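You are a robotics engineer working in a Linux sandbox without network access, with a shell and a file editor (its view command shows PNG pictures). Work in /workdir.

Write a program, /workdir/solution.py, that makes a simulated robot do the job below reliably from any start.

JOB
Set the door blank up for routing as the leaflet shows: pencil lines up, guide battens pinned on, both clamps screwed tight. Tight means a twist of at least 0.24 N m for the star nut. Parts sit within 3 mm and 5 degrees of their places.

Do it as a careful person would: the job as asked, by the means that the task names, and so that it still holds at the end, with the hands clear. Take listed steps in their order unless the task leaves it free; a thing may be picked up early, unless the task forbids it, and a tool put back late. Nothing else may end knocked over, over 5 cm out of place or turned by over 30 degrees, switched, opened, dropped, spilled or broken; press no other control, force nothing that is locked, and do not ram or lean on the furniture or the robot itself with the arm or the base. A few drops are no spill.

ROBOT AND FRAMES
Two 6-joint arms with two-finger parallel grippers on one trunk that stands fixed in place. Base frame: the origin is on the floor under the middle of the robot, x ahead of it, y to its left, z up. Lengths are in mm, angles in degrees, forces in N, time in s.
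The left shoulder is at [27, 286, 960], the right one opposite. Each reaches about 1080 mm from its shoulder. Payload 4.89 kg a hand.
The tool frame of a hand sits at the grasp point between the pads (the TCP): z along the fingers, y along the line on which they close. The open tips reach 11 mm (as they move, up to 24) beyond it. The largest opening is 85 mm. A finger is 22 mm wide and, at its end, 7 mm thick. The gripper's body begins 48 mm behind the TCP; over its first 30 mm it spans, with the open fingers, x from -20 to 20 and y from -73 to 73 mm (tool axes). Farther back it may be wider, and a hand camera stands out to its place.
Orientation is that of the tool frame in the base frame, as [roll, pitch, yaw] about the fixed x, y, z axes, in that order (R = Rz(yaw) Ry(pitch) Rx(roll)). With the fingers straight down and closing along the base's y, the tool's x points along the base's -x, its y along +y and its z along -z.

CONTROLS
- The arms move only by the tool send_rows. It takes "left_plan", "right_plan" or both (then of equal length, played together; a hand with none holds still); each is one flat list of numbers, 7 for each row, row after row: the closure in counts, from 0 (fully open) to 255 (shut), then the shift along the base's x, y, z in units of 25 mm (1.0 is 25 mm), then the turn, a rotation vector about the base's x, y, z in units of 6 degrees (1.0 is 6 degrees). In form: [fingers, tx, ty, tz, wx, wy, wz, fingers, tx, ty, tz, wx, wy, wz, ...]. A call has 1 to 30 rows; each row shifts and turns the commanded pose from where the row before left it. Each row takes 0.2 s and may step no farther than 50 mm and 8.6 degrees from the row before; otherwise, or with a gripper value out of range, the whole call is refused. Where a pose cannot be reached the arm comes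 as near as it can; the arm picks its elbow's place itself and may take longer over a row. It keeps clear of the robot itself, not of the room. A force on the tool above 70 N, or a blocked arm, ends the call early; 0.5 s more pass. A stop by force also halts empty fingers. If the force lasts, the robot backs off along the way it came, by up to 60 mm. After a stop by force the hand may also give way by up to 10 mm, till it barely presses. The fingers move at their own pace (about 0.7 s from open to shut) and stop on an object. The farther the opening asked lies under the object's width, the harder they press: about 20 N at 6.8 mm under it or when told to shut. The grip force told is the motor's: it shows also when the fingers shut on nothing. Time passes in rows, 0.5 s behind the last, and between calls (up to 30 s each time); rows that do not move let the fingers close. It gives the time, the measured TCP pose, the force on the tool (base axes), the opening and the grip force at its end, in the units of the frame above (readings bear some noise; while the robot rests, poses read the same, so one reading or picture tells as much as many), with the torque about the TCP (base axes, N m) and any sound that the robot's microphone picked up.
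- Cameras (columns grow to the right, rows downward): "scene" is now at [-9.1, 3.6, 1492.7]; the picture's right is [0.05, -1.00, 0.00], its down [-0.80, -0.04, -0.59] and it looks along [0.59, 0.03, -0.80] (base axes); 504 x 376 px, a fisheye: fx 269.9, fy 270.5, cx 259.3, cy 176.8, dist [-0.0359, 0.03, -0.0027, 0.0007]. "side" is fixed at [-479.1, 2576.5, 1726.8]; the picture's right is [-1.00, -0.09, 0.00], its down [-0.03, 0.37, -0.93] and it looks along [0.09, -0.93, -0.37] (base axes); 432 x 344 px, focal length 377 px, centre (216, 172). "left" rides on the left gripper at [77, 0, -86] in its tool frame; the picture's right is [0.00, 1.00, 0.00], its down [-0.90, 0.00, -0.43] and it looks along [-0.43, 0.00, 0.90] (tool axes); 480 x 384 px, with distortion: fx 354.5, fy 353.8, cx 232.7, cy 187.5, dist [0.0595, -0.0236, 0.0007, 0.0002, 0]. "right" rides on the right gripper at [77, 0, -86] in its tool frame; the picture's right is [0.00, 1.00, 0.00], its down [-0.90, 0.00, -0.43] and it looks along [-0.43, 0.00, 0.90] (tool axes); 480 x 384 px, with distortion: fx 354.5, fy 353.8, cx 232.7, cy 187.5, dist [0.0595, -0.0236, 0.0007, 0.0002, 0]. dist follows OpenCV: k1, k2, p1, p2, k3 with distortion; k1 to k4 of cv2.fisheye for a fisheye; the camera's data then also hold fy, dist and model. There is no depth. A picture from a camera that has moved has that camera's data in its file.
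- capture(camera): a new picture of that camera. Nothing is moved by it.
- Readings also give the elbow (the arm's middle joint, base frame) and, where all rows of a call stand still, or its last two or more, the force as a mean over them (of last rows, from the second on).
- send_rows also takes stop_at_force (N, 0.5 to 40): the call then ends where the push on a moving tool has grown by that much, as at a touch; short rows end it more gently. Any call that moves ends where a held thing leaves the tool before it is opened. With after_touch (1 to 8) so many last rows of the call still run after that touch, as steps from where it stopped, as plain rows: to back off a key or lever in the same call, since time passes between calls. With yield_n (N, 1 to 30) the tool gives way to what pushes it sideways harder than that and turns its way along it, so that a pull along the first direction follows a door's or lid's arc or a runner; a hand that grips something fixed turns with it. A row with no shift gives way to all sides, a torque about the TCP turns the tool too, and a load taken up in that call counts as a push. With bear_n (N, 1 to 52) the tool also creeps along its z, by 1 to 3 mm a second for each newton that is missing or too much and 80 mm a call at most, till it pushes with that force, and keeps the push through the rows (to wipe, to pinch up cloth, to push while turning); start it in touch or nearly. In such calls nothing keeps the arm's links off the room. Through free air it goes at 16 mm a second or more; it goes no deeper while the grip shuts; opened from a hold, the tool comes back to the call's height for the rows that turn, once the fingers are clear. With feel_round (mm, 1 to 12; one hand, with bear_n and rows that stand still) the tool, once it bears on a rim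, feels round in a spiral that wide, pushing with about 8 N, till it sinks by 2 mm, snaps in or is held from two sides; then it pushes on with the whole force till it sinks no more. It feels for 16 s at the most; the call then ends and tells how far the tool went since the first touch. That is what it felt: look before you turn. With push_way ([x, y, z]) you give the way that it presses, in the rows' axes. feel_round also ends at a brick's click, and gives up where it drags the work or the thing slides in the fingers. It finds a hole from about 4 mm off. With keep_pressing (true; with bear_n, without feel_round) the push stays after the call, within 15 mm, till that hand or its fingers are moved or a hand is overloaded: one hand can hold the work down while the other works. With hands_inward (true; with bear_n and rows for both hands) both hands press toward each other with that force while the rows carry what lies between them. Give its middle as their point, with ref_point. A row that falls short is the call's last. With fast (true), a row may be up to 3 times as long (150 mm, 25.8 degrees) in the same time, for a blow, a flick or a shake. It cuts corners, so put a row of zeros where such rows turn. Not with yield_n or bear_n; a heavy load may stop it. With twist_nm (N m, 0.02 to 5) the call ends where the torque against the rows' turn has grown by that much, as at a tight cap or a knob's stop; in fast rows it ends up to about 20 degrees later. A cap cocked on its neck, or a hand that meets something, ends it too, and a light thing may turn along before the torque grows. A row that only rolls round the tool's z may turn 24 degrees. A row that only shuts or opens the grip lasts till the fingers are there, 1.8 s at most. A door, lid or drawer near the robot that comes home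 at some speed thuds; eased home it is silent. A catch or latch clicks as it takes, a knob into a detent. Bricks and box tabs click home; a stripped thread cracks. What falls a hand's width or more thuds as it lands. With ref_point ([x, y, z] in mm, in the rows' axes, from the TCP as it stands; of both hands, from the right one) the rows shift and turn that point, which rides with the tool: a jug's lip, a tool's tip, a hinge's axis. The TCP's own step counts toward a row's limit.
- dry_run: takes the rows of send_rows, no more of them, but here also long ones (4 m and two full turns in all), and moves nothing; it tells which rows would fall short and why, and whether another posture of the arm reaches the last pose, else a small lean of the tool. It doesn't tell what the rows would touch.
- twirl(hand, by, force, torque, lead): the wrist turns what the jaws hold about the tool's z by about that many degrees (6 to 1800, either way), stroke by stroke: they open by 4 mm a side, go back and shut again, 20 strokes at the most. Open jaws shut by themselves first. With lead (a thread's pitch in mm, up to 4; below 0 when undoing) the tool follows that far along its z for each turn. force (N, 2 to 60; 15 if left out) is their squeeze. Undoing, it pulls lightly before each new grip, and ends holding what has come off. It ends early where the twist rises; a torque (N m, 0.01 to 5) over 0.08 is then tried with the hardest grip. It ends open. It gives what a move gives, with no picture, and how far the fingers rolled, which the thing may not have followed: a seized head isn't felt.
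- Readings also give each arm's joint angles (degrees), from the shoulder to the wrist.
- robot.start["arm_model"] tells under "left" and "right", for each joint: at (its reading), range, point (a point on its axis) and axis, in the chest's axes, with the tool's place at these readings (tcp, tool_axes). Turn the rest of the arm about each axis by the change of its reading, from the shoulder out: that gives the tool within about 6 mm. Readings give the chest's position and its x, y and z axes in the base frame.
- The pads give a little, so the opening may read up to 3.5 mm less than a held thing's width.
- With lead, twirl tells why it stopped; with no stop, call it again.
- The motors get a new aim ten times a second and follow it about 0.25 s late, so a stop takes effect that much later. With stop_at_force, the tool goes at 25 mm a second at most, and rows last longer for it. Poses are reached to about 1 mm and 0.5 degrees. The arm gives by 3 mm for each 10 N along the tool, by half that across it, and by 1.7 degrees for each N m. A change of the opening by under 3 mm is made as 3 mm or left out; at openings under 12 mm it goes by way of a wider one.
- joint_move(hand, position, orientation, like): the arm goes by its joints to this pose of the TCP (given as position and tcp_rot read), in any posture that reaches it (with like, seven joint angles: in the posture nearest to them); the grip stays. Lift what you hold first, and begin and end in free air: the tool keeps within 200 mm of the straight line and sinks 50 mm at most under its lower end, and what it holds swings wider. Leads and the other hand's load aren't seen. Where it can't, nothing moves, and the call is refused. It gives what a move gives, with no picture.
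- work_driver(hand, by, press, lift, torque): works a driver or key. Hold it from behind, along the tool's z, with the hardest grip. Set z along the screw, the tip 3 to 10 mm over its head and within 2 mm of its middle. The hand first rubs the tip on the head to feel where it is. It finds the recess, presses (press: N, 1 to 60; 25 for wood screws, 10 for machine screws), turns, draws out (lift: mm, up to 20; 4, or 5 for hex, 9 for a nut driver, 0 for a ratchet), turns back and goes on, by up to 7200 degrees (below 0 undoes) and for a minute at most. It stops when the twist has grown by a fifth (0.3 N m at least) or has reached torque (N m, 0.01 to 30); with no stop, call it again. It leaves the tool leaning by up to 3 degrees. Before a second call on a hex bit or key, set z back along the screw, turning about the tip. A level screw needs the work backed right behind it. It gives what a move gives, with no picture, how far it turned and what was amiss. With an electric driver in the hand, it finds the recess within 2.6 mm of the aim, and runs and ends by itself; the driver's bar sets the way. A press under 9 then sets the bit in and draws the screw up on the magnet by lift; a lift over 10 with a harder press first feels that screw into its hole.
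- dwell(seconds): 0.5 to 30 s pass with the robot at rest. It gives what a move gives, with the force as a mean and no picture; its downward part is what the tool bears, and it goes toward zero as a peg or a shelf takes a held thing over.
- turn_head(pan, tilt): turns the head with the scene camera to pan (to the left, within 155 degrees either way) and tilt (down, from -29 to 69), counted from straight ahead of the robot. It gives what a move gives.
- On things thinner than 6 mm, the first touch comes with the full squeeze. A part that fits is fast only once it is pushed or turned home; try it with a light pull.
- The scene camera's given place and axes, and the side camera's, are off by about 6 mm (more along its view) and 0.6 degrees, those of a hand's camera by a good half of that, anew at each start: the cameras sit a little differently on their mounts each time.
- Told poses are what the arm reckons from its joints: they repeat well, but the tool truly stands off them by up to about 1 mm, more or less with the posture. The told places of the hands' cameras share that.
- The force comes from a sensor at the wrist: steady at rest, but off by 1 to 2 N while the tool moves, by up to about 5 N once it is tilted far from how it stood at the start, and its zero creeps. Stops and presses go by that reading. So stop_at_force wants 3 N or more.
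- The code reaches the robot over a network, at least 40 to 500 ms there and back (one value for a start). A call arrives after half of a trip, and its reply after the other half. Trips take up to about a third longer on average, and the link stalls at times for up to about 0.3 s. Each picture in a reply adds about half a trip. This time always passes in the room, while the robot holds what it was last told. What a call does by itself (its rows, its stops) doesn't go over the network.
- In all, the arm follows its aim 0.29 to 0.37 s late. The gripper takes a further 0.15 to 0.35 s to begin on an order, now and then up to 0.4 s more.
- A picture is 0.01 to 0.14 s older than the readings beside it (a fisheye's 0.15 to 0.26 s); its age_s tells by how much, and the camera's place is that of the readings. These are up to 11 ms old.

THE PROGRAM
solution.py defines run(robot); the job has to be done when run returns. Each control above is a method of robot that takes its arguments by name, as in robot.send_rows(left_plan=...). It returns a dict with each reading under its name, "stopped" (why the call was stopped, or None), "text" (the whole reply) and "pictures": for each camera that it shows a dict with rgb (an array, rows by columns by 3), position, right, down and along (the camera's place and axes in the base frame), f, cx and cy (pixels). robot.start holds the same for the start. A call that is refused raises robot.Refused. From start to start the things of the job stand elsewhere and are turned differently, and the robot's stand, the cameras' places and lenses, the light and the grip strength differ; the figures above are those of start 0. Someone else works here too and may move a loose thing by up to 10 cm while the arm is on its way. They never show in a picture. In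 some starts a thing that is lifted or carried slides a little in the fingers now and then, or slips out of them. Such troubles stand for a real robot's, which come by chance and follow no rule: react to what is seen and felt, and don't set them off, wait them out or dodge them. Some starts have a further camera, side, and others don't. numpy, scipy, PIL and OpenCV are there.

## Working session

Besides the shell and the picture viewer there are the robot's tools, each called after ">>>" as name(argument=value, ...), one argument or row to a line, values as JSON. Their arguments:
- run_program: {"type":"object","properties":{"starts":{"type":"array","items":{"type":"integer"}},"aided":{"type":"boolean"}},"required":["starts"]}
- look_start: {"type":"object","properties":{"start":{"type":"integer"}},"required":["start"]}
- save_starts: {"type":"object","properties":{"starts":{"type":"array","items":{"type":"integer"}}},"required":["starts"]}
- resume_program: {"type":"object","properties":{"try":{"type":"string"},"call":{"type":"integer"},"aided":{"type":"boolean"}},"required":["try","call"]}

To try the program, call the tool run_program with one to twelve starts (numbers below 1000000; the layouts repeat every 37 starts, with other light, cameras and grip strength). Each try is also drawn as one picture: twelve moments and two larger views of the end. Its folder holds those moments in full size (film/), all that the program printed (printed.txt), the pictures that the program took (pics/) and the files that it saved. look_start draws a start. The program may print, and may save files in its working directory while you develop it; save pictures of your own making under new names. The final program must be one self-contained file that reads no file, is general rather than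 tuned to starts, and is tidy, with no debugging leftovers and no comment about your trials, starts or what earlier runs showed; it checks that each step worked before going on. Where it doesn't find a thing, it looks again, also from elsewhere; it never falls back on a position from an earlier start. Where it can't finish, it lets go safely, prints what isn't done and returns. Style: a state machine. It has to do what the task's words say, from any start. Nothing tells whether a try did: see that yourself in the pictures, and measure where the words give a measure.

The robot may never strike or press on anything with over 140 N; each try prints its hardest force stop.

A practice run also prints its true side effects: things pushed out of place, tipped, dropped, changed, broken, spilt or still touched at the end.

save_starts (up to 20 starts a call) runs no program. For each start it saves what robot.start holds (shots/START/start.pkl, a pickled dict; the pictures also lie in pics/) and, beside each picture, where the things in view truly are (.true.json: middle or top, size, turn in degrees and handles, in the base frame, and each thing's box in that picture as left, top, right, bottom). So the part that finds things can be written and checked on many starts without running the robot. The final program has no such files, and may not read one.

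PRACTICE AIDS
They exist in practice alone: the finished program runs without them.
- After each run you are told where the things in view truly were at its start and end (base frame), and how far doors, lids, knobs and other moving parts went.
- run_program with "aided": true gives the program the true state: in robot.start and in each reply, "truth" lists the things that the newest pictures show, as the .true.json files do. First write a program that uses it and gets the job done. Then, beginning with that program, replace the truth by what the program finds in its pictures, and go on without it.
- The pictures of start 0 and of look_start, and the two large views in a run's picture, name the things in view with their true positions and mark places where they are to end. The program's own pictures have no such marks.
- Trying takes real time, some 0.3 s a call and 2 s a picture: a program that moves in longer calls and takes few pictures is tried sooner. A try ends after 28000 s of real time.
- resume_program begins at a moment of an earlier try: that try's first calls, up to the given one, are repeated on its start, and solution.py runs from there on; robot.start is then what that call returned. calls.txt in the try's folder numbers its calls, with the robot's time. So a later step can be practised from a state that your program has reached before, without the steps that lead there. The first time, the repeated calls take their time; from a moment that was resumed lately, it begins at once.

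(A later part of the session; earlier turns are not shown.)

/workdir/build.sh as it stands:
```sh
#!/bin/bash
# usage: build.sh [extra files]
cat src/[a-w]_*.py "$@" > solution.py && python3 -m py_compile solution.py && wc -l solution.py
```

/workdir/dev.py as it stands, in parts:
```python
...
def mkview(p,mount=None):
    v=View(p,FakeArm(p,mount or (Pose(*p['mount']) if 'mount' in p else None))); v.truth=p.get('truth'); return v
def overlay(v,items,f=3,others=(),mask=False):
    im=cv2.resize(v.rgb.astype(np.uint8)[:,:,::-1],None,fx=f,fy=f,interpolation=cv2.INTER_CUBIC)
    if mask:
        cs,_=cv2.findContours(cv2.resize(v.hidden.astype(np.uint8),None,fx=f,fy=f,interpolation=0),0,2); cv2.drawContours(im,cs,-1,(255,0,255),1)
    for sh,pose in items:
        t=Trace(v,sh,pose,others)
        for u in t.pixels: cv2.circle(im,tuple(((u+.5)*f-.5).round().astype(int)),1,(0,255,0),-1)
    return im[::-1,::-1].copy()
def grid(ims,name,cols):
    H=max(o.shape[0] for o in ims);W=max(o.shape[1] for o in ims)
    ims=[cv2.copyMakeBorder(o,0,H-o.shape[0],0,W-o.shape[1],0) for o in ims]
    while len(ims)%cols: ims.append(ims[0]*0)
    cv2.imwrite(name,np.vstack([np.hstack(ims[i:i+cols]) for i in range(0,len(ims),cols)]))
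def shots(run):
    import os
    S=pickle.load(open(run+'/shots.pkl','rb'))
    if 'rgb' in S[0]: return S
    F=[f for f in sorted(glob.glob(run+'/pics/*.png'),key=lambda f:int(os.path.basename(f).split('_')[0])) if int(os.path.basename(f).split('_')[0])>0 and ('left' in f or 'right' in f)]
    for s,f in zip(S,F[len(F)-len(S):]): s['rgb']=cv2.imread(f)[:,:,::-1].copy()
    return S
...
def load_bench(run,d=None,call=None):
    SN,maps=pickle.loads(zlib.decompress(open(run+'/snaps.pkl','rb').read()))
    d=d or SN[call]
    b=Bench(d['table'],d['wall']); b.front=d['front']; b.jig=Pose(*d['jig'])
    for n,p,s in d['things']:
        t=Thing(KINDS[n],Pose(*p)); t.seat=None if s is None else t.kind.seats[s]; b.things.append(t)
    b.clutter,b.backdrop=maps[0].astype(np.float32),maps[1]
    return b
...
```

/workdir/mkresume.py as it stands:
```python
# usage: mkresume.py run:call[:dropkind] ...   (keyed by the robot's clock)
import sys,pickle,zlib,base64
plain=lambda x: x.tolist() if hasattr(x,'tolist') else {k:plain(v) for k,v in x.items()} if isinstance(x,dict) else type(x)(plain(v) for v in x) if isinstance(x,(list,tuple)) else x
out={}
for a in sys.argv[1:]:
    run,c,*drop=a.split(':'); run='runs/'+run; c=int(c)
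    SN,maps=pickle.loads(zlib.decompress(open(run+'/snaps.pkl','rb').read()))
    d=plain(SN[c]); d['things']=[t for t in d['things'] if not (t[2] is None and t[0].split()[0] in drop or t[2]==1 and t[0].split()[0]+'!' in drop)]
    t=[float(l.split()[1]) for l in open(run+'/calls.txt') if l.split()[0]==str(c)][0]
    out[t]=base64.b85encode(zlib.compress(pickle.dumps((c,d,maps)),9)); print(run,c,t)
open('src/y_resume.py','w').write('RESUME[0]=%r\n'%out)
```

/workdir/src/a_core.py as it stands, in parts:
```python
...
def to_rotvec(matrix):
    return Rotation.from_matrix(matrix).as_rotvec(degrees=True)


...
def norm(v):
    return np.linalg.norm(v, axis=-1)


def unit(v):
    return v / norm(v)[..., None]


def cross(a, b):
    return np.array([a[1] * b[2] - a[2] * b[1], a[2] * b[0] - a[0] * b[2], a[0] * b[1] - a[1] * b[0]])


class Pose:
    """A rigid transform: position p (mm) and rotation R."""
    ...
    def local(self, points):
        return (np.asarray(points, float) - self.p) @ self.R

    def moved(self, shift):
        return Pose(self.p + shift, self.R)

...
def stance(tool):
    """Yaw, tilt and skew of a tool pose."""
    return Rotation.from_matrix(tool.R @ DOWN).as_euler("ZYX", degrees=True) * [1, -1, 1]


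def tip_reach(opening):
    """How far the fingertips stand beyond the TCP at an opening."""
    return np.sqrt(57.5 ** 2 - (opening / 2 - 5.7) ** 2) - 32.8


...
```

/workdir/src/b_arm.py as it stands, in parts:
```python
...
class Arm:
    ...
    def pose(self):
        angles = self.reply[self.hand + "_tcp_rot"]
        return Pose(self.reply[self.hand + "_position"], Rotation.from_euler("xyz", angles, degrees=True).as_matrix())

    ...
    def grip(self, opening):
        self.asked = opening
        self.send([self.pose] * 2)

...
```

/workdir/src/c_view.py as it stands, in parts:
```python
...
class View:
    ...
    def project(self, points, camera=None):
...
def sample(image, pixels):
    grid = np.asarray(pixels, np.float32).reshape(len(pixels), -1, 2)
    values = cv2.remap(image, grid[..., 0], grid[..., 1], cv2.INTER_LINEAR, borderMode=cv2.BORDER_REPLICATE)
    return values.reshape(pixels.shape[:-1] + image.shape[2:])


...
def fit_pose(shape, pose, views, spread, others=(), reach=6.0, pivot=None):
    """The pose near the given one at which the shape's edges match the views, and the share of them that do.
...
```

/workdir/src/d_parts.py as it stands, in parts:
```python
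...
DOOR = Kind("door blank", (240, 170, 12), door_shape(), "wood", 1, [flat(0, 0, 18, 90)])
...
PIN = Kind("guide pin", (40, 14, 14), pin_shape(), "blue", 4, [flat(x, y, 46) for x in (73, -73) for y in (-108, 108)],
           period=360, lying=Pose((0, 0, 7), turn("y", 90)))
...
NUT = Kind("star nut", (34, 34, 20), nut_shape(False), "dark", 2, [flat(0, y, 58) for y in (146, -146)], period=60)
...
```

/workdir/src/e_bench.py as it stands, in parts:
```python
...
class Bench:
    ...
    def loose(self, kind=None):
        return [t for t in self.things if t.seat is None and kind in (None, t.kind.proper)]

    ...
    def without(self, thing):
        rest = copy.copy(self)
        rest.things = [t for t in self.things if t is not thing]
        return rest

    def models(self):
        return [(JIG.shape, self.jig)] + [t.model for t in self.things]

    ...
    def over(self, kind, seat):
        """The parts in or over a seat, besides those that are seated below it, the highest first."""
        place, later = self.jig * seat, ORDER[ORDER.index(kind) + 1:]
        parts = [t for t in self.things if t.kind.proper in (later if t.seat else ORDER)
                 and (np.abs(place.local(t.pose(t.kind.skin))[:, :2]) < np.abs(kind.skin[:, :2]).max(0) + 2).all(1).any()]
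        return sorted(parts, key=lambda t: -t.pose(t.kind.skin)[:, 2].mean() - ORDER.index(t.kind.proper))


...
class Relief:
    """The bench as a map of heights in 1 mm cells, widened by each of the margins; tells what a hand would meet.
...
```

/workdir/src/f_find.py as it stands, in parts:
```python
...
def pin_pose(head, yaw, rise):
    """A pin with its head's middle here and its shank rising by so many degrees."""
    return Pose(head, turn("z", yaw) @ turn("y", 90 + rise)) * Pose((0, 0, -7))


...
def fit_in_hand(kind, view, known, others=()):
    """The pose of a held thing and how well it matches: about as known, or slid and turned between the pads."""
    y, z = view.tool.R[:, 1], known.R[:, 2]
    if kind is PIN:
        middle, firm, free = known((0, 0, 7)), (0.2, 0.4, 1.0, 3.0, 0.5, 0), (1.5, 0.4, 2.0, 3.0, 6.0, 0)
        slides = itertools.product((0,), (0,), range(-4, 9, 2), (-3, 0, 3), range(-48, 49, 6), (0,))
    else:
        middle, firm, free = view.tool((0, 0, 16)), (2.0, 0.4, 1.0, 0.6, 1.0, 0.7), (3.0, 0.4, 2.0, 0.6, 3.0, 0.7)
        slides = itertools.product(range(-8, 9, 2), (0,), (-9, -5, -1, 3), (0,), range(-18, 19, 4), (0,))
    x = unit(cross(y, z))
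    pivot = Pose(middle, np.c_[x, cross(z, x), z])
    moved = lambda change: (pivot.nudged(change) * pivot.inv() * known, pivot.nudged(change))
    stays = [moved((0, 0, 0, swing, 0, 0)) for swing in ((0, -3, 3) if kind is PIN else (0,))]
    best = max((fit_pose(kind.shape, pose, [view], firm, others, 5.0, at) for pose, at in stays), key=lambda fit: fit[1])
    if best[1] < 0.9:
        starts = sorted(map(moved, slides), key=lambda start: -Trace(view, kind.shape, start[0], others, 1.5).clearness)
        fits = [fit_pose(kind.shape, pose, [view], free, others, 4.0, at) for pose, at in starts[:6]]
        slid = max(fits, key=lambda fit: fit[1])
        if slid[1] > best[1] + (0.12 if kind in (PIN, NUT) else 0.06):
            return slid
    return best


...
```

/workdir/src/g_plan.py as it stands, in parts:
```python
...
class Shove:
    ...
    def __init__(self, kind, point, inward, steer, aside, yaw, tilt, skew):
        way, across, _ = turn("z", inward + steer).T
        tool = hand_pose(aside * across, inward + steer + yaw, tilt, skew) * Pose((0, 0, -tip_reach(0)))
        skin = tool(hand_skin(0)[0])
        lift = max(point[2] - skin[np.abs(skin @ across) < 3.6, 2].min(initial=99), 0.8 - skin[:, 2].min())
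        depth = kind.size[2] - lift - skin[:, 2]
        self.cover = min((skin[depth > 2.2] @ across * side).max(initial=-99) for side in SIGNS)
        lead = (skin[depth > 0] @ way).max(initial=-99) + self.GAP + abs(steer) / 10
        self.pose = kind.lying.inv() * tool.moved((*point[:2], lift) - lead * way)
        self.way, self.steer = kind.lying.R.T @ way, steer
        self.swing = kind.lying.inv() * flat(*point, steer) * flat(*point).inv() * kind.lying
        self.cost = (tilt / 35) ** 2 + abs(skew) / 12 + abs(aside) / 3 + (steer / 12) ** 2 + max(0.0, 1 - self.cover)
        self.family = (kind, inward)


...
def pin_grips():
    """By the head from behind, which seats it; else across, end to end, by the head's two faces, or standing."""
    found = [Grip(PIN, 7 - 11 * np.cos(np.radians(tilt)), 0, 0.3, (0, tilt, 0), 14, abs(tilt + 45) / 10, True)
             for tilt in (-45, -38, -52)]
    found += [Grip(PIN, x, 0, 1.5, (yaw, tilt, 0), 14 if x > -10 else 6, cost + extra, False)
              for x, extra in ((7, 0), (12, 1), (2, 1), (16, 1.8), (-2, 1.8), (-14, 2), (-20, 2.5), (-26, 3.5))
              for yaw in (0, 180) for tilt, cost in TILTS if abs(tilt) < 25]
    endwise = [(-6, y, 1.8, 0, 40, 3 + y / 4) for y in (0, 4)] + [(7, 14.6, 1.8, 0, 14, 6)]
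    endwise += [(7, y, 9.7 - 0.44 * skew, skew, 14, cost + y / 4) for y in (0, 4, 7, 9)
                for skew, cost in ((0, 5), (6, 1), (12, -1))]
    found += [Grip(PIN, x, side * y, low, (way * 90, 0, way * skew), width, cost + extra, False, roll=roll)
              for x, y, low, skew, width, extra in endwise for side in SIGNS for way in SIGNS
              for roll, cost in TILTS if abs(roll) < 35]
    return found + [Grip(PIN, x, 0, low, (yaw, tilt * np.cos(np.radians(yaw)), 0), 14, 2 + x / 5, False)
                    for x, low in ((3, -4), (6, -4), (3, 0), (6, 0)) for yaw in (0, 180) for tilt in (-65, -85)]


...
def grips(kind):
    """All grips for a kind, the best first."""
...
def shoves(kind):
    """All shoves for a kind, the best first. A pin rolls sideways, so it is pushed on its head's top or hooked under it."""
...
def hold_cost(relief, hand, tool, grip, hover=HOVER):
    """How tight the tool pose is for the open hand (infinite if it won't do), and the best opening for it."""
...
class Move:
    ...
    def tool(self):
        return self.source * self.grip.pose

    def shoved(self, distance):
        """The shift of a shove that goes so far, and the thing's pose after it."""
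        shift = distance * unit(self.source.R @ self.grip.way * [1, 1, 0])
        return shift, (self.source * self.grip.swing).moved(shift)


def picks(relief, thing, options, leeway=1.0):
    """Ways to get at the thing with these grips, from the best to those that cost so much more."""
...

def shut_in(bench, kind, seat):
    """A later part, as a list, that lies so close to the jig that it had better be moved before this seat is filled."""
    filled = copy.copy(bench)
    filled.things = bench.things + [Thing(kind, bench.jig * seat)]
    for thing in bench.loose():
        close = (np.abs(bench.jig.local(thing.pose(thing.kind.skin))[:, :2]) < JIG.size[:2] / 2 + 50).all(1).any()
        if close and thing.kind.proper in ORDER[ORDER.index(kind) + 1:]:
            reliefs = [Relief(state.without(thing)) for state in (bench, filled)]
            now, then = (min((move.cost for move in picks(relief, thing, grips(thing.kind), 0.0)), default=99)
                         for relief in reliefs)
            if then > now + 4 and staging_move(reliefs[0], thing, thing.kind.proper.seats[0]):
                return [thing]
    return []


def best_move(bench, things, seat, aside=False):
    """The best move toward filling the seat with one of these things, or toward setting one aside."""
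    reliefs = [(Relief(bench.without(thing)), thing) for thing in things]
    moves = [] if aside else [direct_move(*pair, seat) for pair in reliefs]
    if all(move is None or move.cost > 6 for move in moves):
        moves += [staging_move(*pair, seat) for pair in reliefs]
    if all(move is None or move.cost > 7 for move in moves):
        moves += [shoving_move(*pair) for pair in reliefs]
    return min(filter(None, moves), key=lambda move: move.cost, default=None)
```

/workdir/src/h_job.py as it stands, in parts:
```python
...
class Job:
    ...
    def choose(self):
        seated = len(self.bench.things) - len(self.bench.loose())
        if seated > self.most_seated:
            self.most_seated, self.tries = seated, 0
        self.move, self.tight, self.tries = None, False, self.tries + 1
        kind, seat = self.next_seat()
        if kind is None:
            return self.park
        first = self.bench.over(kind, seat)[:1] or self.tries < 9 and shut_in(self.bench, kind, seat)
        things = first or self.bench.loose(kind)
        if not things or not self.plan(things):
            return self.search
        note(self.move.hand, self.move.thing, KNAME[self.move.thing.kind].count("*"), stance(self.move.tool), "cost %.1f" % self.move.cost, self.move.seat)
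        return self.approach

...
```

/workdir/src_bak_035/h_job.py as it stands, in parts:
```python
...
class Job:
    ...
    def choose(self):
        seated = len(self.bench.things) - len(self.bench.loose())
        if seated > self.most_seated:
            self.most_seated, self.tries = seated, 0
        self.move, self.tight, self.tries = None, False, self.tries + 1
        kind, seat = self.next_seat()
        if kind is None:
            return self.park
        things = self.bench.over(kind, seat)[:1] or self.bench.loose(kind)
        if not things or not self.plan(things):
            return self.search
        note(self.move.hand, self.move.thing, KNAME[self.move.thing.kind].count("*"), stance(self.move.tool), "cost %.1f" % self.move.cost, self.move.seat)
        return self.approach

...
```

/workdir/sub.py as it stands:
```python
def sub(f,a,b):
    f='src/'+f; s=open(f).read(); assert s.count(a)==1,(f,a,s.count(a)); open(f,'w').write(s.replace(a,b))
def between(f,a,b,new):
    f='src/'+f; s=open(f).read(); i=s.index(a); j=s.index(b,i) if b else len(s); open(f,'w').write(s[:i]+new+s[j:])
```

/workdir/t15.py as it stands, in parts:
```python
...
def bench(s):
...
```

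```bash
cd /workdir && cat > t69.py <<'EOF'
exec(open('dev.py').read())
import re
ims=[]
for R in ('runs/027_start30','runs/029_start115','runs/035_start222'):
    S=shots(R)
    for l in open(R+'/log.txt').read().split('\n'):
        if re.match(r'\[choose@\d+\] \w+ star nut',l) and 'CAUGHT' in l:
            for i,a in re.findall(r'#(\d+); in hand \[([^\]]*)\]',l):
                i=int(i)
                if np.abs([float(x) for x in a.split()]).max()<1.3: continue
                v=mkview(S[i]); b=load_bench(R,d=S[i]['job']); known=v.tool*Pose(*S[i]['job']['held'])
                t=min(b.loose(NUT),key=lambda t:norm(t.pose.p-known.p)); others=b.without(t).models()
                y, z = v.tool.R[:, 1], known.R[:, 2]; x = unit(cross(y, z)); pivot = Pose(v.tool((0, 0, 16)), np.c_[x, cross(z, x), z])
                p0,s0=fit_pose(NUT.shape, known, [v], (2.0, 0.4, 1.0, 0.6, 1.0, 0.7), others, 5.0, pivot)
                p1,s1=fit_in_hand(NUT,v,known,others)
                print(R,i,'stay %.2f'%s0,v.tool.R.T@(p0.p-known.p),'slid %.2f'%s1,v.tool.R.T@(p1.p-known.p),to_rotvec(v.tool.R.T@p1.R@known.R.T@v.tool.R))
                c=v.project(known((0,0,15))); 
                for p in (p0,p1):
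                    im=overlay(v,[(NUT.shape,p)],3)[::-1,::-1]; X,Y=(c*3).astype(int); ims.append(im[max(0,Y-170):Y+170,X-190:X+190][::-1,::-1].copy())
grid(ims,'v/a.png',4)
EOF
python3 t69.py
```

```text
runs/027_start30 120 stay 0.71 [ 0.63 -0.04  0.05] slid 0.91 [ 3.54 -0.01 -2.56] [ 0.04  5.35 -0.16]
runs/029_start115 120 stay 0.73 [-0.19 -0.04  0.29] slid 0.86 [ 3.59  0.04 -2.99] [0.01 7.09 0.11]
runs/035_start222 117 stay 0.68 [ 0.64 -0.09 -0.45] slid 0.89 [ 3.07 -0.02 -2.74] [ 0.18  4.98 -0.49]
runs/035_start222 137 stay 0.65 [ 1.   -0.08 -0.55] slid 0.87 [ 3.69 -0.07 -3.02] [ 0.18  5.81 -0.56]
```

View /workdir/v/a.png

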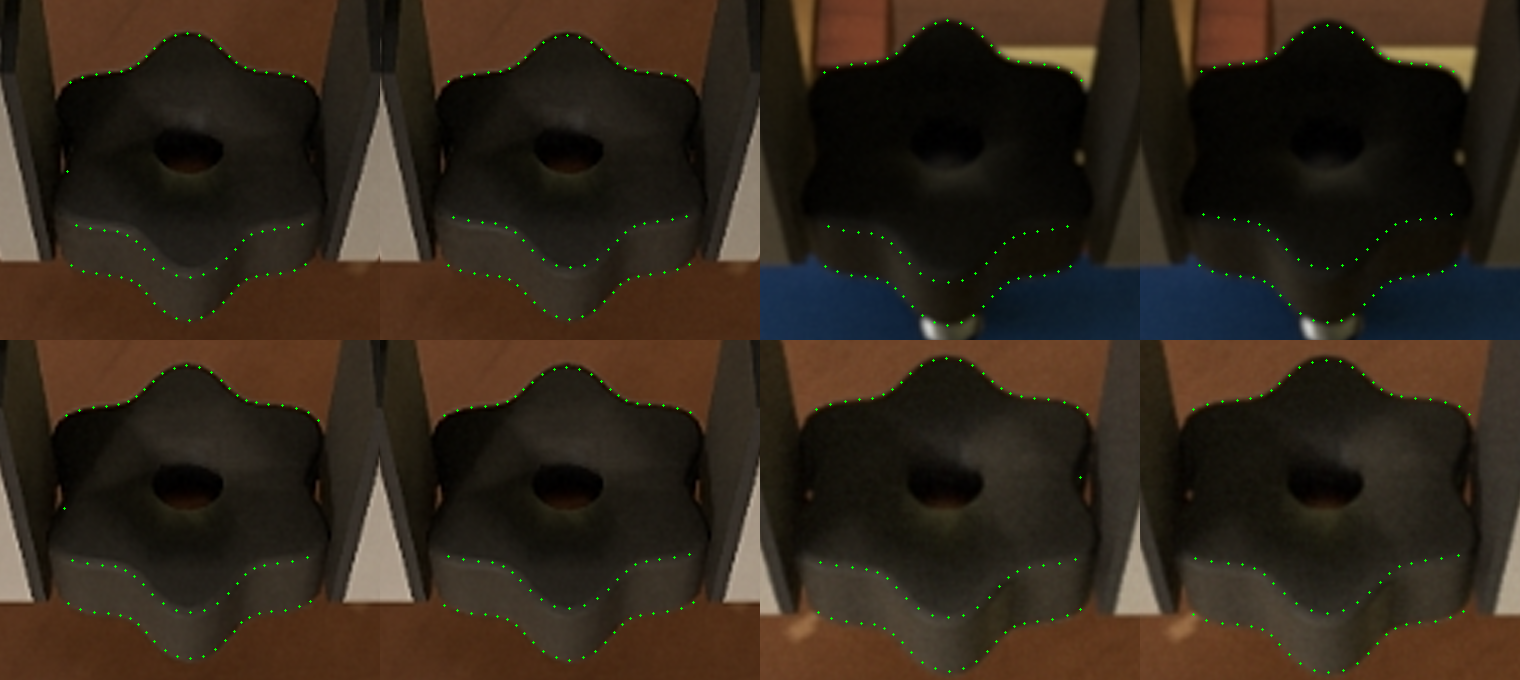

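```bash
cd /workdir && cat > e1.py <<'EOF'
from sub import *
sub('f_find.py','''best[1] + (0.12 if kind in (PIN, NUT) else 0.06):''','''best[1] + {PIN: 0.12, NUT: 0.3}.get(kind, 0.06):''')
EOF
python3 e1.py; python3 - <<'EOF'
import pickle,zlib
SN,_=pickle.loads(zlib.decompress(open('/workdir/runs/035_start220/snaps.pkl','rb').read())); print(sorted(SN)[:6])
EOF
python3 mkresume.py 035_start220:105 && ./build.sh src/x_exp.py src/y_resume.py
```

```text
[33, 58, 81, 105, 128, 151]
runs/035_start220 105 220.1
2257 solution.py
```

>>> resume_program(
  try="035_start220",
  call=105,
)

```text
start 220: the program ran to its end; ended at 345 s after 45 calls; force stops 0; side effects: none; picture: runs/036_start220/film.png
truly, at the start (base frame, mm): door blank middle [866.0, 256.0, 768.0], turned 3.0 degrees; guide pin middle [755.0, 479.0, 747.0], turned 50.0 degrees; guide pin middle [630.0, 237.0, 747.0], turned 153.0 degrees; backing strip middle [659.0, 79.0, 749.0], turned -89.0 degrees; long guide batten middle [926.0, -270.0, 748.0], turned 5.0 degrees; short guide batten middle [886.0, -382.0, 748.0], turned -82.0 degrees; clamp bar middle [937.0, -561.0, 746.0], turned -10.0 degrees; backing strip middle [664.0, -176.0, 749.0], turned -89.0 degrees; long guide batten middle [832.0, -325.0, 748.0], turned -2.0 degrees; short guide batten middle [893.0, -489.0, 748.0], turned -98.0 degrees; clamp bar middle [767.0, -555.0, 746.0], turned -174.0 degrees; star nut middle [737.0, -489.0, 750.0], turned -7.0 degrees; star nut middle [700.0, -412.0, 750.0], turned 55.0 degrees; guide pin block middle [670.0, 315.0, 751.0], turned -90.0 degrees; blank rest middle [866.0, 256.0, 751.0], turned 3.0 degrees
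truly, at the end (base frame, mm): door blank middle [840.0, -41.0, 779.0], turned 90.0 degrees; guide pin middle [950.0, 19.0, 747.0], turned 170.0 degrees; backing strip middle [783.0, -41.0, 764.0], turned -90.0 degrees; long guide batten middle [926.0, -270.0, 748.0], turned 5.0 degrees; short guide batten middle [886.0, -382.0, 748.0], turned -82.0 degrees; clamp bar middle [937.0, -561.0, 746.0], turned -10.0 degrees; backing strip middle [897.0, -40.0, 764.0], turned -90.0 degrees; long guide batten middle [913.0, -41.0, 793.0], turned 90.0 degrees; short guide batten middle [893.0, -489.0, 748.0], turned -98.0 degrees; clamp bar middle [767.0, -555.0, 746.0], turned -174.0 degrees; star nut middle [737.0, -489.0, 750.0], turned -7.0 degrees; star nut middle [700.0, -412.0, 750.0], turned 55.0 degrees
Not done: 1 x long batten
Not done: 2 x short batten
Not done: 4 x guide pin
Not done: 2 x clamp bar
Not done: 2 x star nut
seated 4 calls 150 real 199 ['the grip on the guide pin missed ;'] caught 0
```

```bash
cd /workdir && cat runs/036_start220/log.txt | cut -c1-900
```

```text
[choose@106] left guide pin at (952.7, 54.9, 747.3; yaw 72.90, lean 90.00) 0 [-17.1 15. -0. ] cost 10.6 None; [approach] #0; guide pin at (952.2, 54.2, 747.3; yaw 71.93, lean 90.00) [0. 0. 0.] [-18.07 15. -0. ] 32; [grasp] at [0. 0.5 -0.1][-0.37 -0.2 0.09]; width 4.40 [-0.4 -0.3 -0.4]; SETBACK the grip on the guide pin missed ; [recover] 
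[choose@115] left guide pin at (952.2, 54.2, 747.3; yaw 71.93, lean 90.00) 0 [-18.07 15. -0. ] cost 12.1 None; [approach] #1; guide pin at (950.6, 57.6, 747.4; yaw 79.75, lean 90.00) [0. 0. 0.] [1.75 4. -32. ] 0; [shove] at [0.1 0.3 0.3][-0.11 0.2 -0.26] [-0.9 -1.4 -0.9]; shoved 180 12 40 True 44.91 [-0.7 0.2 2.2]; 
[choose@124] right long batten at (832.5, -324.2, 740.0; yaw 177.94, lean 0.00) 0 [-2.06 8. 0. ] cost 1.0 (73.0, 0.0, 30.0; yaw 90.00, lean 0.00); [approach] #2; #3; long batten at (832.5, -324.4, 739.9; yaw 177.92, lean 0.00) [0.04 -0.05 -0.14] [-2.08 8. 0. ] 42.00; [grasp] at [0. -0.5 -0.9][-0.2 -0.09 -0.15]; width 24.00 [0. 0.3 0.1]; [carry] #4; in hand [-0.1 0.5 1.2][0.04 -0.84 0.39] 0.95; [seat] #5; in hand [-0. -0.1 0.9][0.31 -0.05 0.03] 0.95; jig [0.3 -0.1 0.1][0. 0. 0.03] 0.93; 0.50 True [0.6 -0. 1.7][0.15 -0.27 0.27] [-0.4 -0.7 1.2]; felt None [0.6 -0.1 -0.1][0.15 0.12 -0.08] [-2. -0.5 5.7]; 0.50 True [0.4 -0.1 -0.1][0.05 0.03 -0.09] [0.8 0.1 4.6]; #6; in hand [0.1 0.3 -0.3][0.68 0.21 -0.18] 0.96; miss [-0.41 -0.3 -1.98] [-0.18 0.71 0.13]; [release] [check] #7; #8; SIGHT long batten 0 [-0.2 -0.6 -0.7][0.17 0. -0.35] [0.96]; 
[choose@149] [park] [report]
```

```bash
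cd /workdir && sed -i 's/endwise = \[(-6, y, 1.8, 0, 40, 3 + y \/ 4) for y in (0, 4)\]/endwise = [(-6, y, 1.8, 0, 40, 3 + y \/ 4) for y in (0, 4, 6.5, 8.5)]/' src/g_plan.py && grep -n 'endwise = ' src/g_plan.py && cat > t70.py <<'EOF'
exec(open('dev.py').read())
R='runs/035_start220'
for c in (105,199):
  b=load_bench(R,call=c)
  t=min(b.loose(PIN),key=lambda t:norm(t.pose.p[:2]-(952,55))); r=Relief(b.without(t))
  print('call',c,b.jig)
  for x,y,yaw in [(952.7,54.9,72.9)]+[(x,y,yaw) for x in (951,955) for y in (115,100,85,70,55,40,25,10,-20,-50,-80) for yaw in (90,)]:
    t.pose=pin_pose((x,y,b.table+7),yaw,0)*Pose((0,0,7)); P=picks(r,t,grips(PIN),0.0)
    m=P and P[0]
    print((x,y,yaw),m and (m.hand[0],round(float(m.cost),1),stance(m.tool).round().tolist(),m.grip.width,m.opening,round(float(t.pose.local(m.tool((0,0,tip_reach(m.grip.width)-5)))[1]),1)))
EOF
python3 t70.py
```

```text
66:    endwise = [(-6, y, 1.8, 0, 40, 3 + y / 4) for y in (0, 4, 6.5, 8.5)] + [(7, 14.6, 1.8, 0, 14, 6)]
call 105 (840.0, -40.1, 754.9; yaw -0.01, lean 0.00)
(952.7, 54.9, 72.9) ('l', 8.2, [-17.0, 15.0, 0.0], 14, 32, -14.2)
(951, 115, 90) ('l', 8.2, [-0.0, 8.0, -0.0], 14, 32, -14.5)
(951, 100, 90) []
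(951, 85, 90) ('l', 7.3, [-0.0, 15.0, -0.0], 40, 58, -8.3)
(951, 70, 90) []
(951, 55, 90) []
(951, 40, 90) []
(951, 25, 90) []
(951, 10, 90) []
(951, -20, 90) ('r', 7.8, [-0.0, 22.0, -0.0], 14, 32, -13.6)
(951, -50, 90) ('r', 7.3, [-0.0, 15.0, -0.0], 14, 32, -14.2)
(951, -80, 90) ('r', 6.7, [-0.0, 15.0, -0.0], 14, 32, -14.2)
(955, 115, 90) ('l', 7.6, [-0.0, 8.0, -6.0], 14, 22, -7.9)
(955, 100, 90) ('l', 7.6, [-0.0, 8.0, -6.0], 14, 22, -7.9)
(955, 85, 90) ('l', 5.6, [-0.0, 15.0, -0.0], 40, 58, -6.3)
(955, 70, 90) []
(955, 55, 90) []
(955, 40, 90) []
(955, 25, 90) []
(955, 10, 90) []
(955, -20, 90) ('r', 6.9, [-0.0, 22.0, -0.0], 40, 58, -8.0)
(955, -50, 90) ('r', 5.6, [-0.0, 15.0, -0.0], 40, 58, -6.3)
(955, -80, 90) ('r', 6.5, [0.0, 15.0, -6.0], 14, 22, -5.0)
call 199 (840.0, -39.5, 755.7; yaw 0.04, lean 0.00)
(952.7, 54.9, 72.9) []
(951, 115, 90) ('l', 8.2, [-0.0, 8.0, -0.0], 14, 32, -14.5)
(951, 100, 90) []
(951, 85, 90) ('l', 7.3, [-0.0, 15.0, -0.0], 40, 58, -8.3)
(951, 70, 90) []
(951, 55, 90) []
(951, 40, 90) []
(951, 25, 90) []
(951, 10, 90) []
(951, -20, 90) ('r', 9.0, [-0.0, 22.0, -0.0], 14, 32, -13.6)
(951, -50, 90) ('r', 7.3, [-0.0, 15.0, -0.0], 14, 32, -14.2)
(951, -80, 90) ('r', 6.7, [-0.0, 15.0, -0.0], 14, 32, -14.2)
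(955, 115, 90) ('l', 7.6, [-0.0, 8.0, -6.0], 14, 22, -7.9)
(955, 100, 90) ('l', 8.0, [-0.0, 8.0, -12.0], 14, 22, -8.1)
(955, 85, 90) ('l', 5.6, [-0.0, 15.0, -0.0], 40, 58, -6.3)
(955, 70, 90) []
(955, 55, 90) []
(955, 40, 90) []
(955, 25, 90) []
(955, 10, 90) []
(955, -20, 90) ('r', 7.8, [-0.0, 22.0, -0.0], 14, 32, -13.6)
(955, -50, 90) ('r', 5.6, [-0.0, 15.0, -0.0], 40, 58, -6.3)
(955, -80, 90) ('r', 6.5, [0.0, 15.0, -6.0], 14, 22, -5.0)
```

```bash
cd /workdir && cat > t71.py <<'EOF'
exec(open('dev.py').read())
R='runs/035_start220'
for c in (199,):
  b=load_bench(R,call=c)
  t=min(b.loose(PIN),key=lambda t:norm(t.pose.p[:2]-(952,55))); r=Relief(b.without(t))
  for x,y,yaw in [(952.7,54.9,72.9)]+[(951.5,y,90) for y in (70,57,40,25,10,-5)]:
    t.pose=pin_pose((x,y,b.table+7),yaw,0)*Pose((0,0,7)); P=picks(r,t,shoves(PIN),np.inf)
    print((x,y,yaw),len(P))
    best={}
    for m in P:
        d=max([0]+[d for d in range(10,140,10) if all(np.isfinite(hold_cost(r,m.hand,m.tool.moved(m.shoved(e)[0]),m.grip)[0]) for e in (d,))])
        k=(m.hand,m.grip.family[1],m.grip.cover>0)
        if k not in best or (min(d,60),-m.cost)>best[k][0]: best[k]=((min(d,60),-m.cost),d,m)
    for k,(_,d,m) in sorted(best.items()): print('    ',k[:2],'cover %.1f cost %.1f steer %d dist %d'%(m.grip.cover,m.cost,m.grip.steer,d),stance(m.tool).round())
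EOF
time python3 t71.py
```

```text
(952.7, 54.9, 72.9) 71
     ('left', 0) cover -0.5 cost 11.0 steer 12 dist 130 [ -5.   8. -38.]
     ('left', 180) cover -1.3 cost 10.9 steer 12 dist 60 [ -5.   8. -38.]
     ('left', 180) cover 0.1 cost 8.6 steer 12 dist 60 [ -5.   8. -32.]
     ('right', 0) cover -2.5 cost 14.1 steer 12 dist 0 [-5.  8. 38.]
(951.5, 70, 90) 127
     ('left', 0) cover -0.1 cost 9.1 steer 0 dist 130 [  0.   4. -30.]
     ('left', 0) cover 3.0 cost 8.0 steer 0 dist 50 [  0.  -0. -38.]
     ('left', 180) cover -2.0 cost 12.5 steer 12 dist 60 [ 12.  -0. -32.]
     ('left', 180) cover 0.1 cost 7.6 steer 0 dist 50 [ -0.   4. -32.]
(951.5, 57, 90) 79
     ('left', 0) cover -0.1 cost 9.4 steer 0 dist 130 [  0.   4. -30.]
     ('left', 180) cover -1.7 cost 12.7 steer 12 dist 50 [ 12.  -4. -38.]
     ('left', 180) cover 0.1 cost 7.6 steer 0 dist 40 [ -0.   4. -32.]
     ('right', 0) cover -1.1 cost 9.4 steer 0 dist 0 [ 0. 15. 38.]
     ('right', 0) cover 0.6 cost 7.9 steer 0 dist 0 [ 0. 15. 32.]
(951.5, 40, 90) 47
     ('left', 0) cover -2.2 cost 12.9 steer 0 dist 80 [  0.   4. -38.]
     ('left', 180) cover -1.9 cost 10.2 steer 0 dist 20 [ -0.   4. -32.]
     ('left', 180) cover 0.1 cost 8.8 steer 0 dist 20 [ -0.   4. -32.]
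     ('right', 0) cover -1.1 cost 9.4 steer 0 dist 20 [ 0. 15. 38.]
     ('right', 0) cover 0.4 cost 8.6 steer 0 dist 20 [ 0. 15. 38.]
(951.5, 25, 90) 40
     ('left', 180) cover -1.9 cost 10.6 steer 0 dist 10 [ -0.   4. -32.]
     ('left', 180) cover 0.1 cost 8.9 steer 0 dist 10 [ -0.   4. -32.]
     ('right', 0) cover -1.1 cost 9.4 steer 0 dist 30 [ 0. 15. 38.]
     ('right', 0) cover 0.6 cost 7.9 steer 0 dist 30 [ 0. 15. 32.]
(951.5, 10, 90) 65
     ('left', 0) cover -0.8 cost 10.9 steer -12 dist 130 [-12.  15. -30.]
     ('left', 180) cover -1.5 cost 11.2 steer -12 dist 30 [-12.  15. -20.]
     ('left', 180) cover 0.5 cost 8.5 steer -12 dist 0 [-12.  15. -20.]
     ('right', 0) cover -1.1 cost 9.4 steer 0 dist 50 [ 0. 15. 38.]
     ('right', 0) cover 0.4 cost 8.6 steer 0 dist 50 [ 0. 15. 38.]
     ('right', 180) cover -1.9 cost 10.2 steer 0 dist 60 [-0. 15. 30.]
     ('right', 180) cover 0.4 cost 8.2 steer 0 dist 80 [-0. 15. 22.]
(951.5, -5, 90) 66
     ('left', 0) cover -0.8 cost 11.3 steer -12 dist 130 [-12.  15. -30.]
     ('left', 180) cover -1.5 cost 10.1 steer -12 dist 30 [-12.  15. -20.]
     ('left', 180) cover 0.1 cost 9.9 steer -12 dist 30 [-12.  15. -32.]
     ('right', 0) cover -0.9 cost 9.9 steer 0 dist 60 [ 0. 15. 32.]
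     ('right', 0) cover 0.6 cost 7.9 steer 0 dist 60 [ 0. 15. 32.]
     ('right', 180) cover -1.6 cost 9.4 steer 0 dist 60 [-0. 15. 22.]
     ('right', 180) cover 0.4 cost 7.8 steer 0 dist 60 [-0. 15. 22.]
real	0m37.158s
user	0m37.177s
sys	0m0.160s
```

```bash
cd /workdir && cat > e1.py <<'EOF'
from sub import *
s=open('src/g_plan.py').read(); a=s.index('def shut_in'); b=s.index('def best_move'); open('src/g_plan.py','w').write(s[:a]+s[b:])
sub('h_job.py','''        first = self.bench.over(kind, seat)[:1] or self.tries < 9 and shut_in(self.bench, kind, seat)
        things = first or self.bench.loose(kind)
''','''        things = self.bench.over(kind, seat)[:1] or self.bench.loose(kind)
''')
sub('g_plan.py','''(steer / 12) ** 2 + max(0.0, 1 - self.cover)
        self.family = (kind, inward)
''','''(steer / 12) ** 2 + 2 * max(0.0, 2 - self.cover)
        self.family = (kind, inward, self.cover > 2)
''')
EOF
python3 e1.py; diff -r src src_bak_035 -x y_resume.py | grep -c '^[<>]'; cat > t71.py <<'EOF'
exec(open('dev.py').read())
R='runs/035_start220'
b=load_bench(R,call=319)
t=min(b.loose(PIN),key=lambda t:norm(t.pose.p[:2]-(952,55)))
for x,y,yaw in [(952.7,54.9,72.9)]+[(951.5,y,90) for y in (57,62,67,72,78,84,95)]:
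    t.pose=pin_pose((x,y,b.table+7),yaw,0)*Pose((0,0,7)); m=best_move(b,[t],PIN.seats[-1])
    print((x,y,yaw),m and (m.hand,'cost %.1f'%m.cost,stance(m.tool).round(),m.grip.width,m.distance and (m.grip.family[1],m.grip.steer,m.distance,round(float(m.grip.cover),1))),flush=True)
EOF
python3 t71.py
```

```text
22
(952.7, 54.9, 72.9) ('left', 'cost 26.8', array([ -5.,   8., -30.]), 0, (0, 12, 120, -2.3))
(951.5, 57, 90) ('left', 'cost 19.4', array([  0.,   4., -30.]), 0, (0, 0, 120, -0.1))
(951.5, 62, 90) ('left', 'cost 19.4', array([  0.,   4., -30.]), 0, (0, 0, 120, -0.1))
(951.5, 67, 90) ('left', 'cost 19.1', array([  0.,   4., -30.]), 0, (0, 0, 100, -0.1))
(951.5, 72, 90) ('left', 'cost 18.9', array([  0.,   4., -30.]), 0, (0, 0, 100, -0.1))
(951.5, 78, 90) ('left', 'cost 9.5', array([-0., 15., -0.]), 40, None)
(951.5, 84, 90) ('left', 'cost 9.5', array([-0., 15., -0.]), 40, None)
(951.5, 95, 90) ('left', 'cost 14.9', array([  0.,   4., -30.]), 0, (0, 0, 80, 1.4))
```

```bash
cd /workdir && python3 mkresume.py 035_start220:319 && ./build.sh src/x_exp.py src/y_resume.py
```

```text
runs/035_start220 319 648.0
2241 solution.py
```

>>> resume_program(
  try="035_start220",
  call=319,
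)

```text
start 220: the program ran to its end; ended at 1007 s after 124 calls; force stops 0; side effects: none; picture: runs/037_start220/film.png
truly, at the start (base frame, mm): door blank middle [866.0, 256.0, 768.0], turned 3.0 degrees; guide pin middle [755.0, 479.0, 747.0], turned 50.0 degrees; guide pin middle [630.0, 237.0, 747.0], turned 153.0 degrees; backing strip middle [659.0, 79.0, 749.0], turned -89.0 degrees; long guide batten middle [926.0, -270.0, 748.0], turned 5.0 degrees; short guide batten middle [886.0, -382.0, 748.0], turned -82.0 degrees; clamp bar middle [937.0, -561.0, 746.0], turned -10.0 degrees; backing strip middle [664.0, -176.0, 749.0], turned -89.0 degrees; long guide batten middle [832.0, -325.0, 748.0], turned -2.0 degrees; short guide batten middle [893.0, -489.0, 748.0], turned -98.0 degrees; clamp bar middle [767.0, -555.0, 746.0], turned -174.0 degrees; star nut middle [737.0, -489.0, 750.0], turned -7.0 degrees; star nut middle [700.0, -412.0, 750.0], turned 55.0 degrees; guide pin block middle [670.0, 315.0, 751.0], turned -90.0 degrees; blank rest middle [866.0, 256.0, 751.0], turned 3.0 degrees
truly, at the end (base frame, mm): door blank middle [840.0, -41.0, 779.0], turned 90.0 degrees; guide pin middle [913.0, -148.0, 795.0], turned 43.0 degrees; guide pin middle [913.0, 67.0, 795.0], turned 99.0 degrees; guide pin middle [767.0, 68.0, 795.0], turned 56.0 degrees; backing strip middle [783.0, -41.0, 764.0], turned -90.0 degrees; long guide batten middle [767.0, -40.0, 793.0], turned 90.0 degrees; short guide batten middle [840.0, -148.0, 793.0], turned -90.0 degrees; clamp bar middle [937.0, -561.0, 746.0], turned -10.0 degrees; backing strip middle [897.0, -40.0, 764.0], turned -90.0 degrees; long guide batten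 middle [912.0, -40.0, 793.0], turned 90.0 degrees; short guide batten middle [839.0, 68.0, 793.0], turned -90.0 degrees; clamp bar middle [767.0, -555.0, 746.0], turned -174.0 degrees; star nut middle [737.0, -489.0, 750.0], turned -7.0 degrees; star nut middle [700.0, -412.0, 750.0], turned 55.0 degrees
Not done: 2 x clamp bar
Not done: 2 x star nut
seated 11 calls 443 real 498 [] caught 0
```

```bash
cd /workdir && cat runs/037_start220/log.txt | cut -c1-560
```

```text
[choose@320] left guide pin at (952.7, 54.9, 747.3; yaw 72.90, lean 90.00) 0 [-5.1 8. -30. ] cost 26.8 None; [approach] guide pin at (952.7, 54.9, 747.3; yaw 72.90, lean 90.00) [0. 0. 0.] [-5.1 8. -30. ] 0; [shove] at [0.1 0.2 0.1][-0.1 0.01 -0.21] [-1.8 -1.4 -0.5]; shoved 0 12 120 True 124.86 [-1.7 -1.2 -0.3]; 
[choose@327] left guide pin at (963.4, 174.8, 747.3; yaw 84.90, lean 90.00) 0 [84.9 -38. 0. ] cost 3.7 (-73.0, 108.0, 46.0; yaw 0.00, lean 0.00); [approach] #0; [check] #1; #2; SIGHT guide pin 0 (953.6, 62.4, 747.5; yaw 89.62, lean 90.00) [0.56]; 
[choose@333] left guide pin at (953.6, 62.4, 747.5; yaw 89.62, lean 90.00) 0 [-0.38 4. -30. ] cost 14.1 None; [approach] guide pin at (953.6, 62.4, 747.5; yaw 89.62, lean 90.00) [0. 0. 0.] [-0.38 4. -30. ] 0; [shove] at [0.1 0.5 0.7][0.1 -0. 0.09] [-1.8 -1. -0.2]; shoved 0 0 120 True 125.20 [-1.2 -2. -0.5]; 
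[choose@340] left guide pin at (954.4, 183.1, 747.5; yaw 89.62, lean 90.00) 0 [89.62 -45. 0. ] cost 0.5 (-73.0, 108.0, 46.0; yaw 0.00, lean 0.00); [approach] #3; [check] #4; #5; SIGHT guide pin 0 (949.0, 72.8, 752.3; yaw 135.48, lean 134.00) [0.6]; 
[choose@346] NO GRIP; [search] #6; #7; #8; #9; #10; #11; #12; #13; 740.45 -659.00 596.00 17; 
[choose@364] left guide pin at (954.3, 65.8, 747.4; yaw 90.14, lean 90.00) 0 [0.14 4. -30. ] cost 15.3 None; [approach] #14; guide pin at (953.4, 64.9, 747.4; yaw 87.37, lean 90.00) [0. 0. 0.] [-2.63 4. -38. ] 0; [shove] at [0.2 0.5 0.5][0.1 -0. -0.26] [-1.6 -1.6 0.4]; shoved 0 0 20 True 23.31 [-1.1 -3.2 3. ]; 
[choose@373] left guide pin at (954.2, 83.6, 747.4; yaw 87.37, lean 90.00) 0 [-2.63 15. -0. ] cost 9.5 None; [approach] #15; guide pin at (954.1, 70.7, 747.5; yaw 86.98, lean 90.00) [0. 0. 0.] [-3.02 8. -22. ] 0; [shove] at [0.3 0.1 -0.1][-0.1 0.01 0. ] [-1. -1. 0.7]; shoved 0 0 100 True 105.28 [-1.1 -0.9 0.2]; 
[choose@382] left guide pin at (959.4, 171.3, 747.5; yaw 86.98, lean 90.00) 0 [86.98 -45. 0. ] cost 0.5 (-73.0, 108.0, 46.0; yaw 0.00, lean 0.00); [approach] #16; 
[choose@384] left guide pin at (954.4, 110.8, 747.5; yaw 100.47, lean 90.00) 0 [-169.53 -15. -0. ] cost 9.9 None; [approach] #17; #18; guide pin at (954.8, 110.3, 747.5; yaw 100.62, lean 90.00) [0.55 -0.07 0.06] [-169.38 -15. 0. ] 32; [grasp] at [-0.1 -0.4 0.3][-0.08 -0.12 -0.05]; width 14.10 [-1.5 0.4 0.1]; [lay_down] 
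[choose@398] left guide pin at (666.1, 79.9, 747.4; yaw -90.00, lean 90.00) 0 [-90. -45. 0.] cost 0.1 (-73.0, 108.0, 46.0; yaw 0.00, lean 0.00); [approach] #19; #20; guide pin at (666.1, 79.9, 747.5; yaw -91.03, lean 90.00) [0.08 -0.34 0. ] [-91.03 -45. 0. ] 32; [grasp] at [-0.3 0.5 -0.5][-0.3 0.15 -0.33]; width 14.10 [-2.4 2. 1.5]; [carry] [insert] #21; in hand [2.5 -1.1 -0.7][-0.4 2.19 0. ] 0.88; jig [0.1 -0.1 -0.1][0. 0. -0.04] 0.77; 0 True [-0.1 0. -0.5][-0.05 -0.4 0.35] [-0.6 -1.3 -0.7]; #22; in hand [-0. -0.1 -0.1][0.21 0.33 -0.01] 0.91; miss [-0.0
[choose@442] [park] [report]
```

```bash
cd /workdir && cp -r src src_bak_037 && cat mkfinal.py && python3 mkfinal.py && cp final.py solution.py && python3 -m py_compile solution.py && wc -l solution.py && awk 'length>128' solution.py | wc -l; grep -n 'note(\|traceback\|KNAME\|pickle\|open(\|truth\|print(' solution.py; grep -n '#' solution.py; python3 - <<'EOF'
import ast,re,collections
s=open('/workdir/solution.py').read(); t=ast.parse(s)
names=collections.Counter(re.findall(r'[A-Za-z_]\w*',s))
defs=[n.name for n in ast.walk(t) if isinstance(n,(ast.FunctionDef,ast.ClassDef))]+[x.id for n in t.body if isinstance(n,ast.Assign) for g in n.targets for x in ast.walk(g) if isinstance(x,ast.Name)]
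print('unused',[d for d in defs if names[d]<2 and not d.startswith('__')])
for f in ast.walk(t):
    if isinstance(f,ast.FunctionDef):
        st={n.id for n in ast.walk(f) if isinstance(n,ast.Name) and isinstance(n.ctx,ast.Store)}; ld={n.id for n in ast.walk(f) if isinstance(n,ast.Name) and isinstance(n.ctx,ast.Load)}
        if st-ld-{'_'}: print(f.name,st-ld-{'_'})
EOF
```

```text
import ast,glob,re
src=''.join(open(f).read() for f in sorted(glob.glob('src/[a-w]_*.py')))
lines=src.split('\n'); drop=set()
for n in ast.walk(ast.parse(src)):
    if isinstance(n,ast.Expr) and isinstance(n.value,ast.Call) and getattr(n.value.func,'id','')=='note': drop|=set(range(n.lineno-1,n.end_lineno))
out='\n'.join(l for i,l in enumerate(lines) if i not in drop)
out=re.sub(r'\n{4,}','\n\n\n',out).strip('\n')+'\n'
ast.parse(out); assert not re.search(r'\b(note|off|KNAME|traceback)\(',out)
open('final.py','w').write(out); print(len(out.split('\n')),'lines; longest',max(map(len,out.split('\n'))))
2137 lines; longest 128
2136 solution.py
0
2113:        print("Gave up:", self.trouble)
2130:                print("Not done: %d x %s" % (missing, kind.name))
19:# ---------------------------------------------------------------- geometry
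110:# ---------------------------------------------------------------- the robot's build
238:# ---------------------------------------------------------------- pictures and model fitting
489:# ---------------------------------------------------------------- the jig and its parts
490:# The jig's frame lies at the middle of its board's top, with the studs on its y axis.
491:# A part's frame lies at the middle of its underside, with x along its length; a pin's under its head.
672:# ---------------------------------------------------------------- what is known of the bench
848:# ---------------------------------------------------------------- finding things
1210:# ---------------------------------------------------------------- finding a part that has fallen
1295:# ---------------------------------------------------------------- choosing grips
1300:# The way into a seat, as (shift toward the jig's middle, height) of the part; the last is where it is let go.
1605:# ---------------------------------------------------------------- the job
1615:# A held part that stays this far over its seat has caught on something.
1617:# How far aside from its seat, and how far over it, a part may be seen and still count as seated.
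1620:# The share of its edges that has to match for a part to count as found.
1660:    # -------- moving and looking
1725:    # -------- getting to know the bench
1779:    # -------- taking a part
1896:    # -------- putting a part into its seat
2035:    # -------- checking
2094:    # -------- setbacks and the end
unused []
```

```bash
cd /workdir && cat > t72.py <<'EOF'
exec(open('dev.py').read())
import re
ims=[];D=[]
for R in sorted(glob.glob('runs/035_*')+glob.glob('runs/033_*')):
    l=[l for l in open(R+'/log.txt').read().split('\n') if 'SIGHT door blank' in l]
    if not l: continue
    idx=[int(i) for i in re.findall(r'\[check\] #(\d+); #(\d+)',l[-1])[-1]]; S=shots(R)
    V=[mkview(S[i]) for i in idx]; b=load_bench(R,d=S[idx[0]]['job']); t=[t for t in b.things if t.kind is DOOR][0]
    p,s=fit_pose(DOOR.shape,t.pose,V,(2,2,2,.7,1.5,1),b.without(t).models())
    D.append((R,[{k:S[i][k] for k in S[i] if k!='job'} for i in idx],(p.p,p.R)))
    x,y=np.meshgrid(np.arange(-80,80.1,.5),np.arange(-50,50.1,.5)); P=p(np.dstack([x,y,x*0+12]))
    ims.append(sample(V[0].rgb,V[0].project(P)))
pickle.dump(D,open('doors.pkl','wb'))
m=np.mean([np.log(i[...,1]+20) for i in ims],0)
col=m[140:150].mean(0); row=m[:,155:166].mean(1)
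print([float(-80+.5*i) for i in range(2,319) if col[i]<min(col[i-1],col[i+1]) and col[i]<np.median(col)-.04],[float(-50+.5*i) for i in range(2,199) if row[i]<min(row[i-1],row[i+1]) and row[i]<np.median(row)-.04])
grid([i[...,::-1].astype(np.uint8) for i in ims[:12]],'v/a.png',4)
EOF
python3 t72.py
```

```text
[-79.0, -73.0, -67.0, -64.0, -58.0, -47.5, -37.5, -29.5, -24.5, 67.0] [-38.0, -35.5, -32.0, -27.5, -18.5, 32.0]
```

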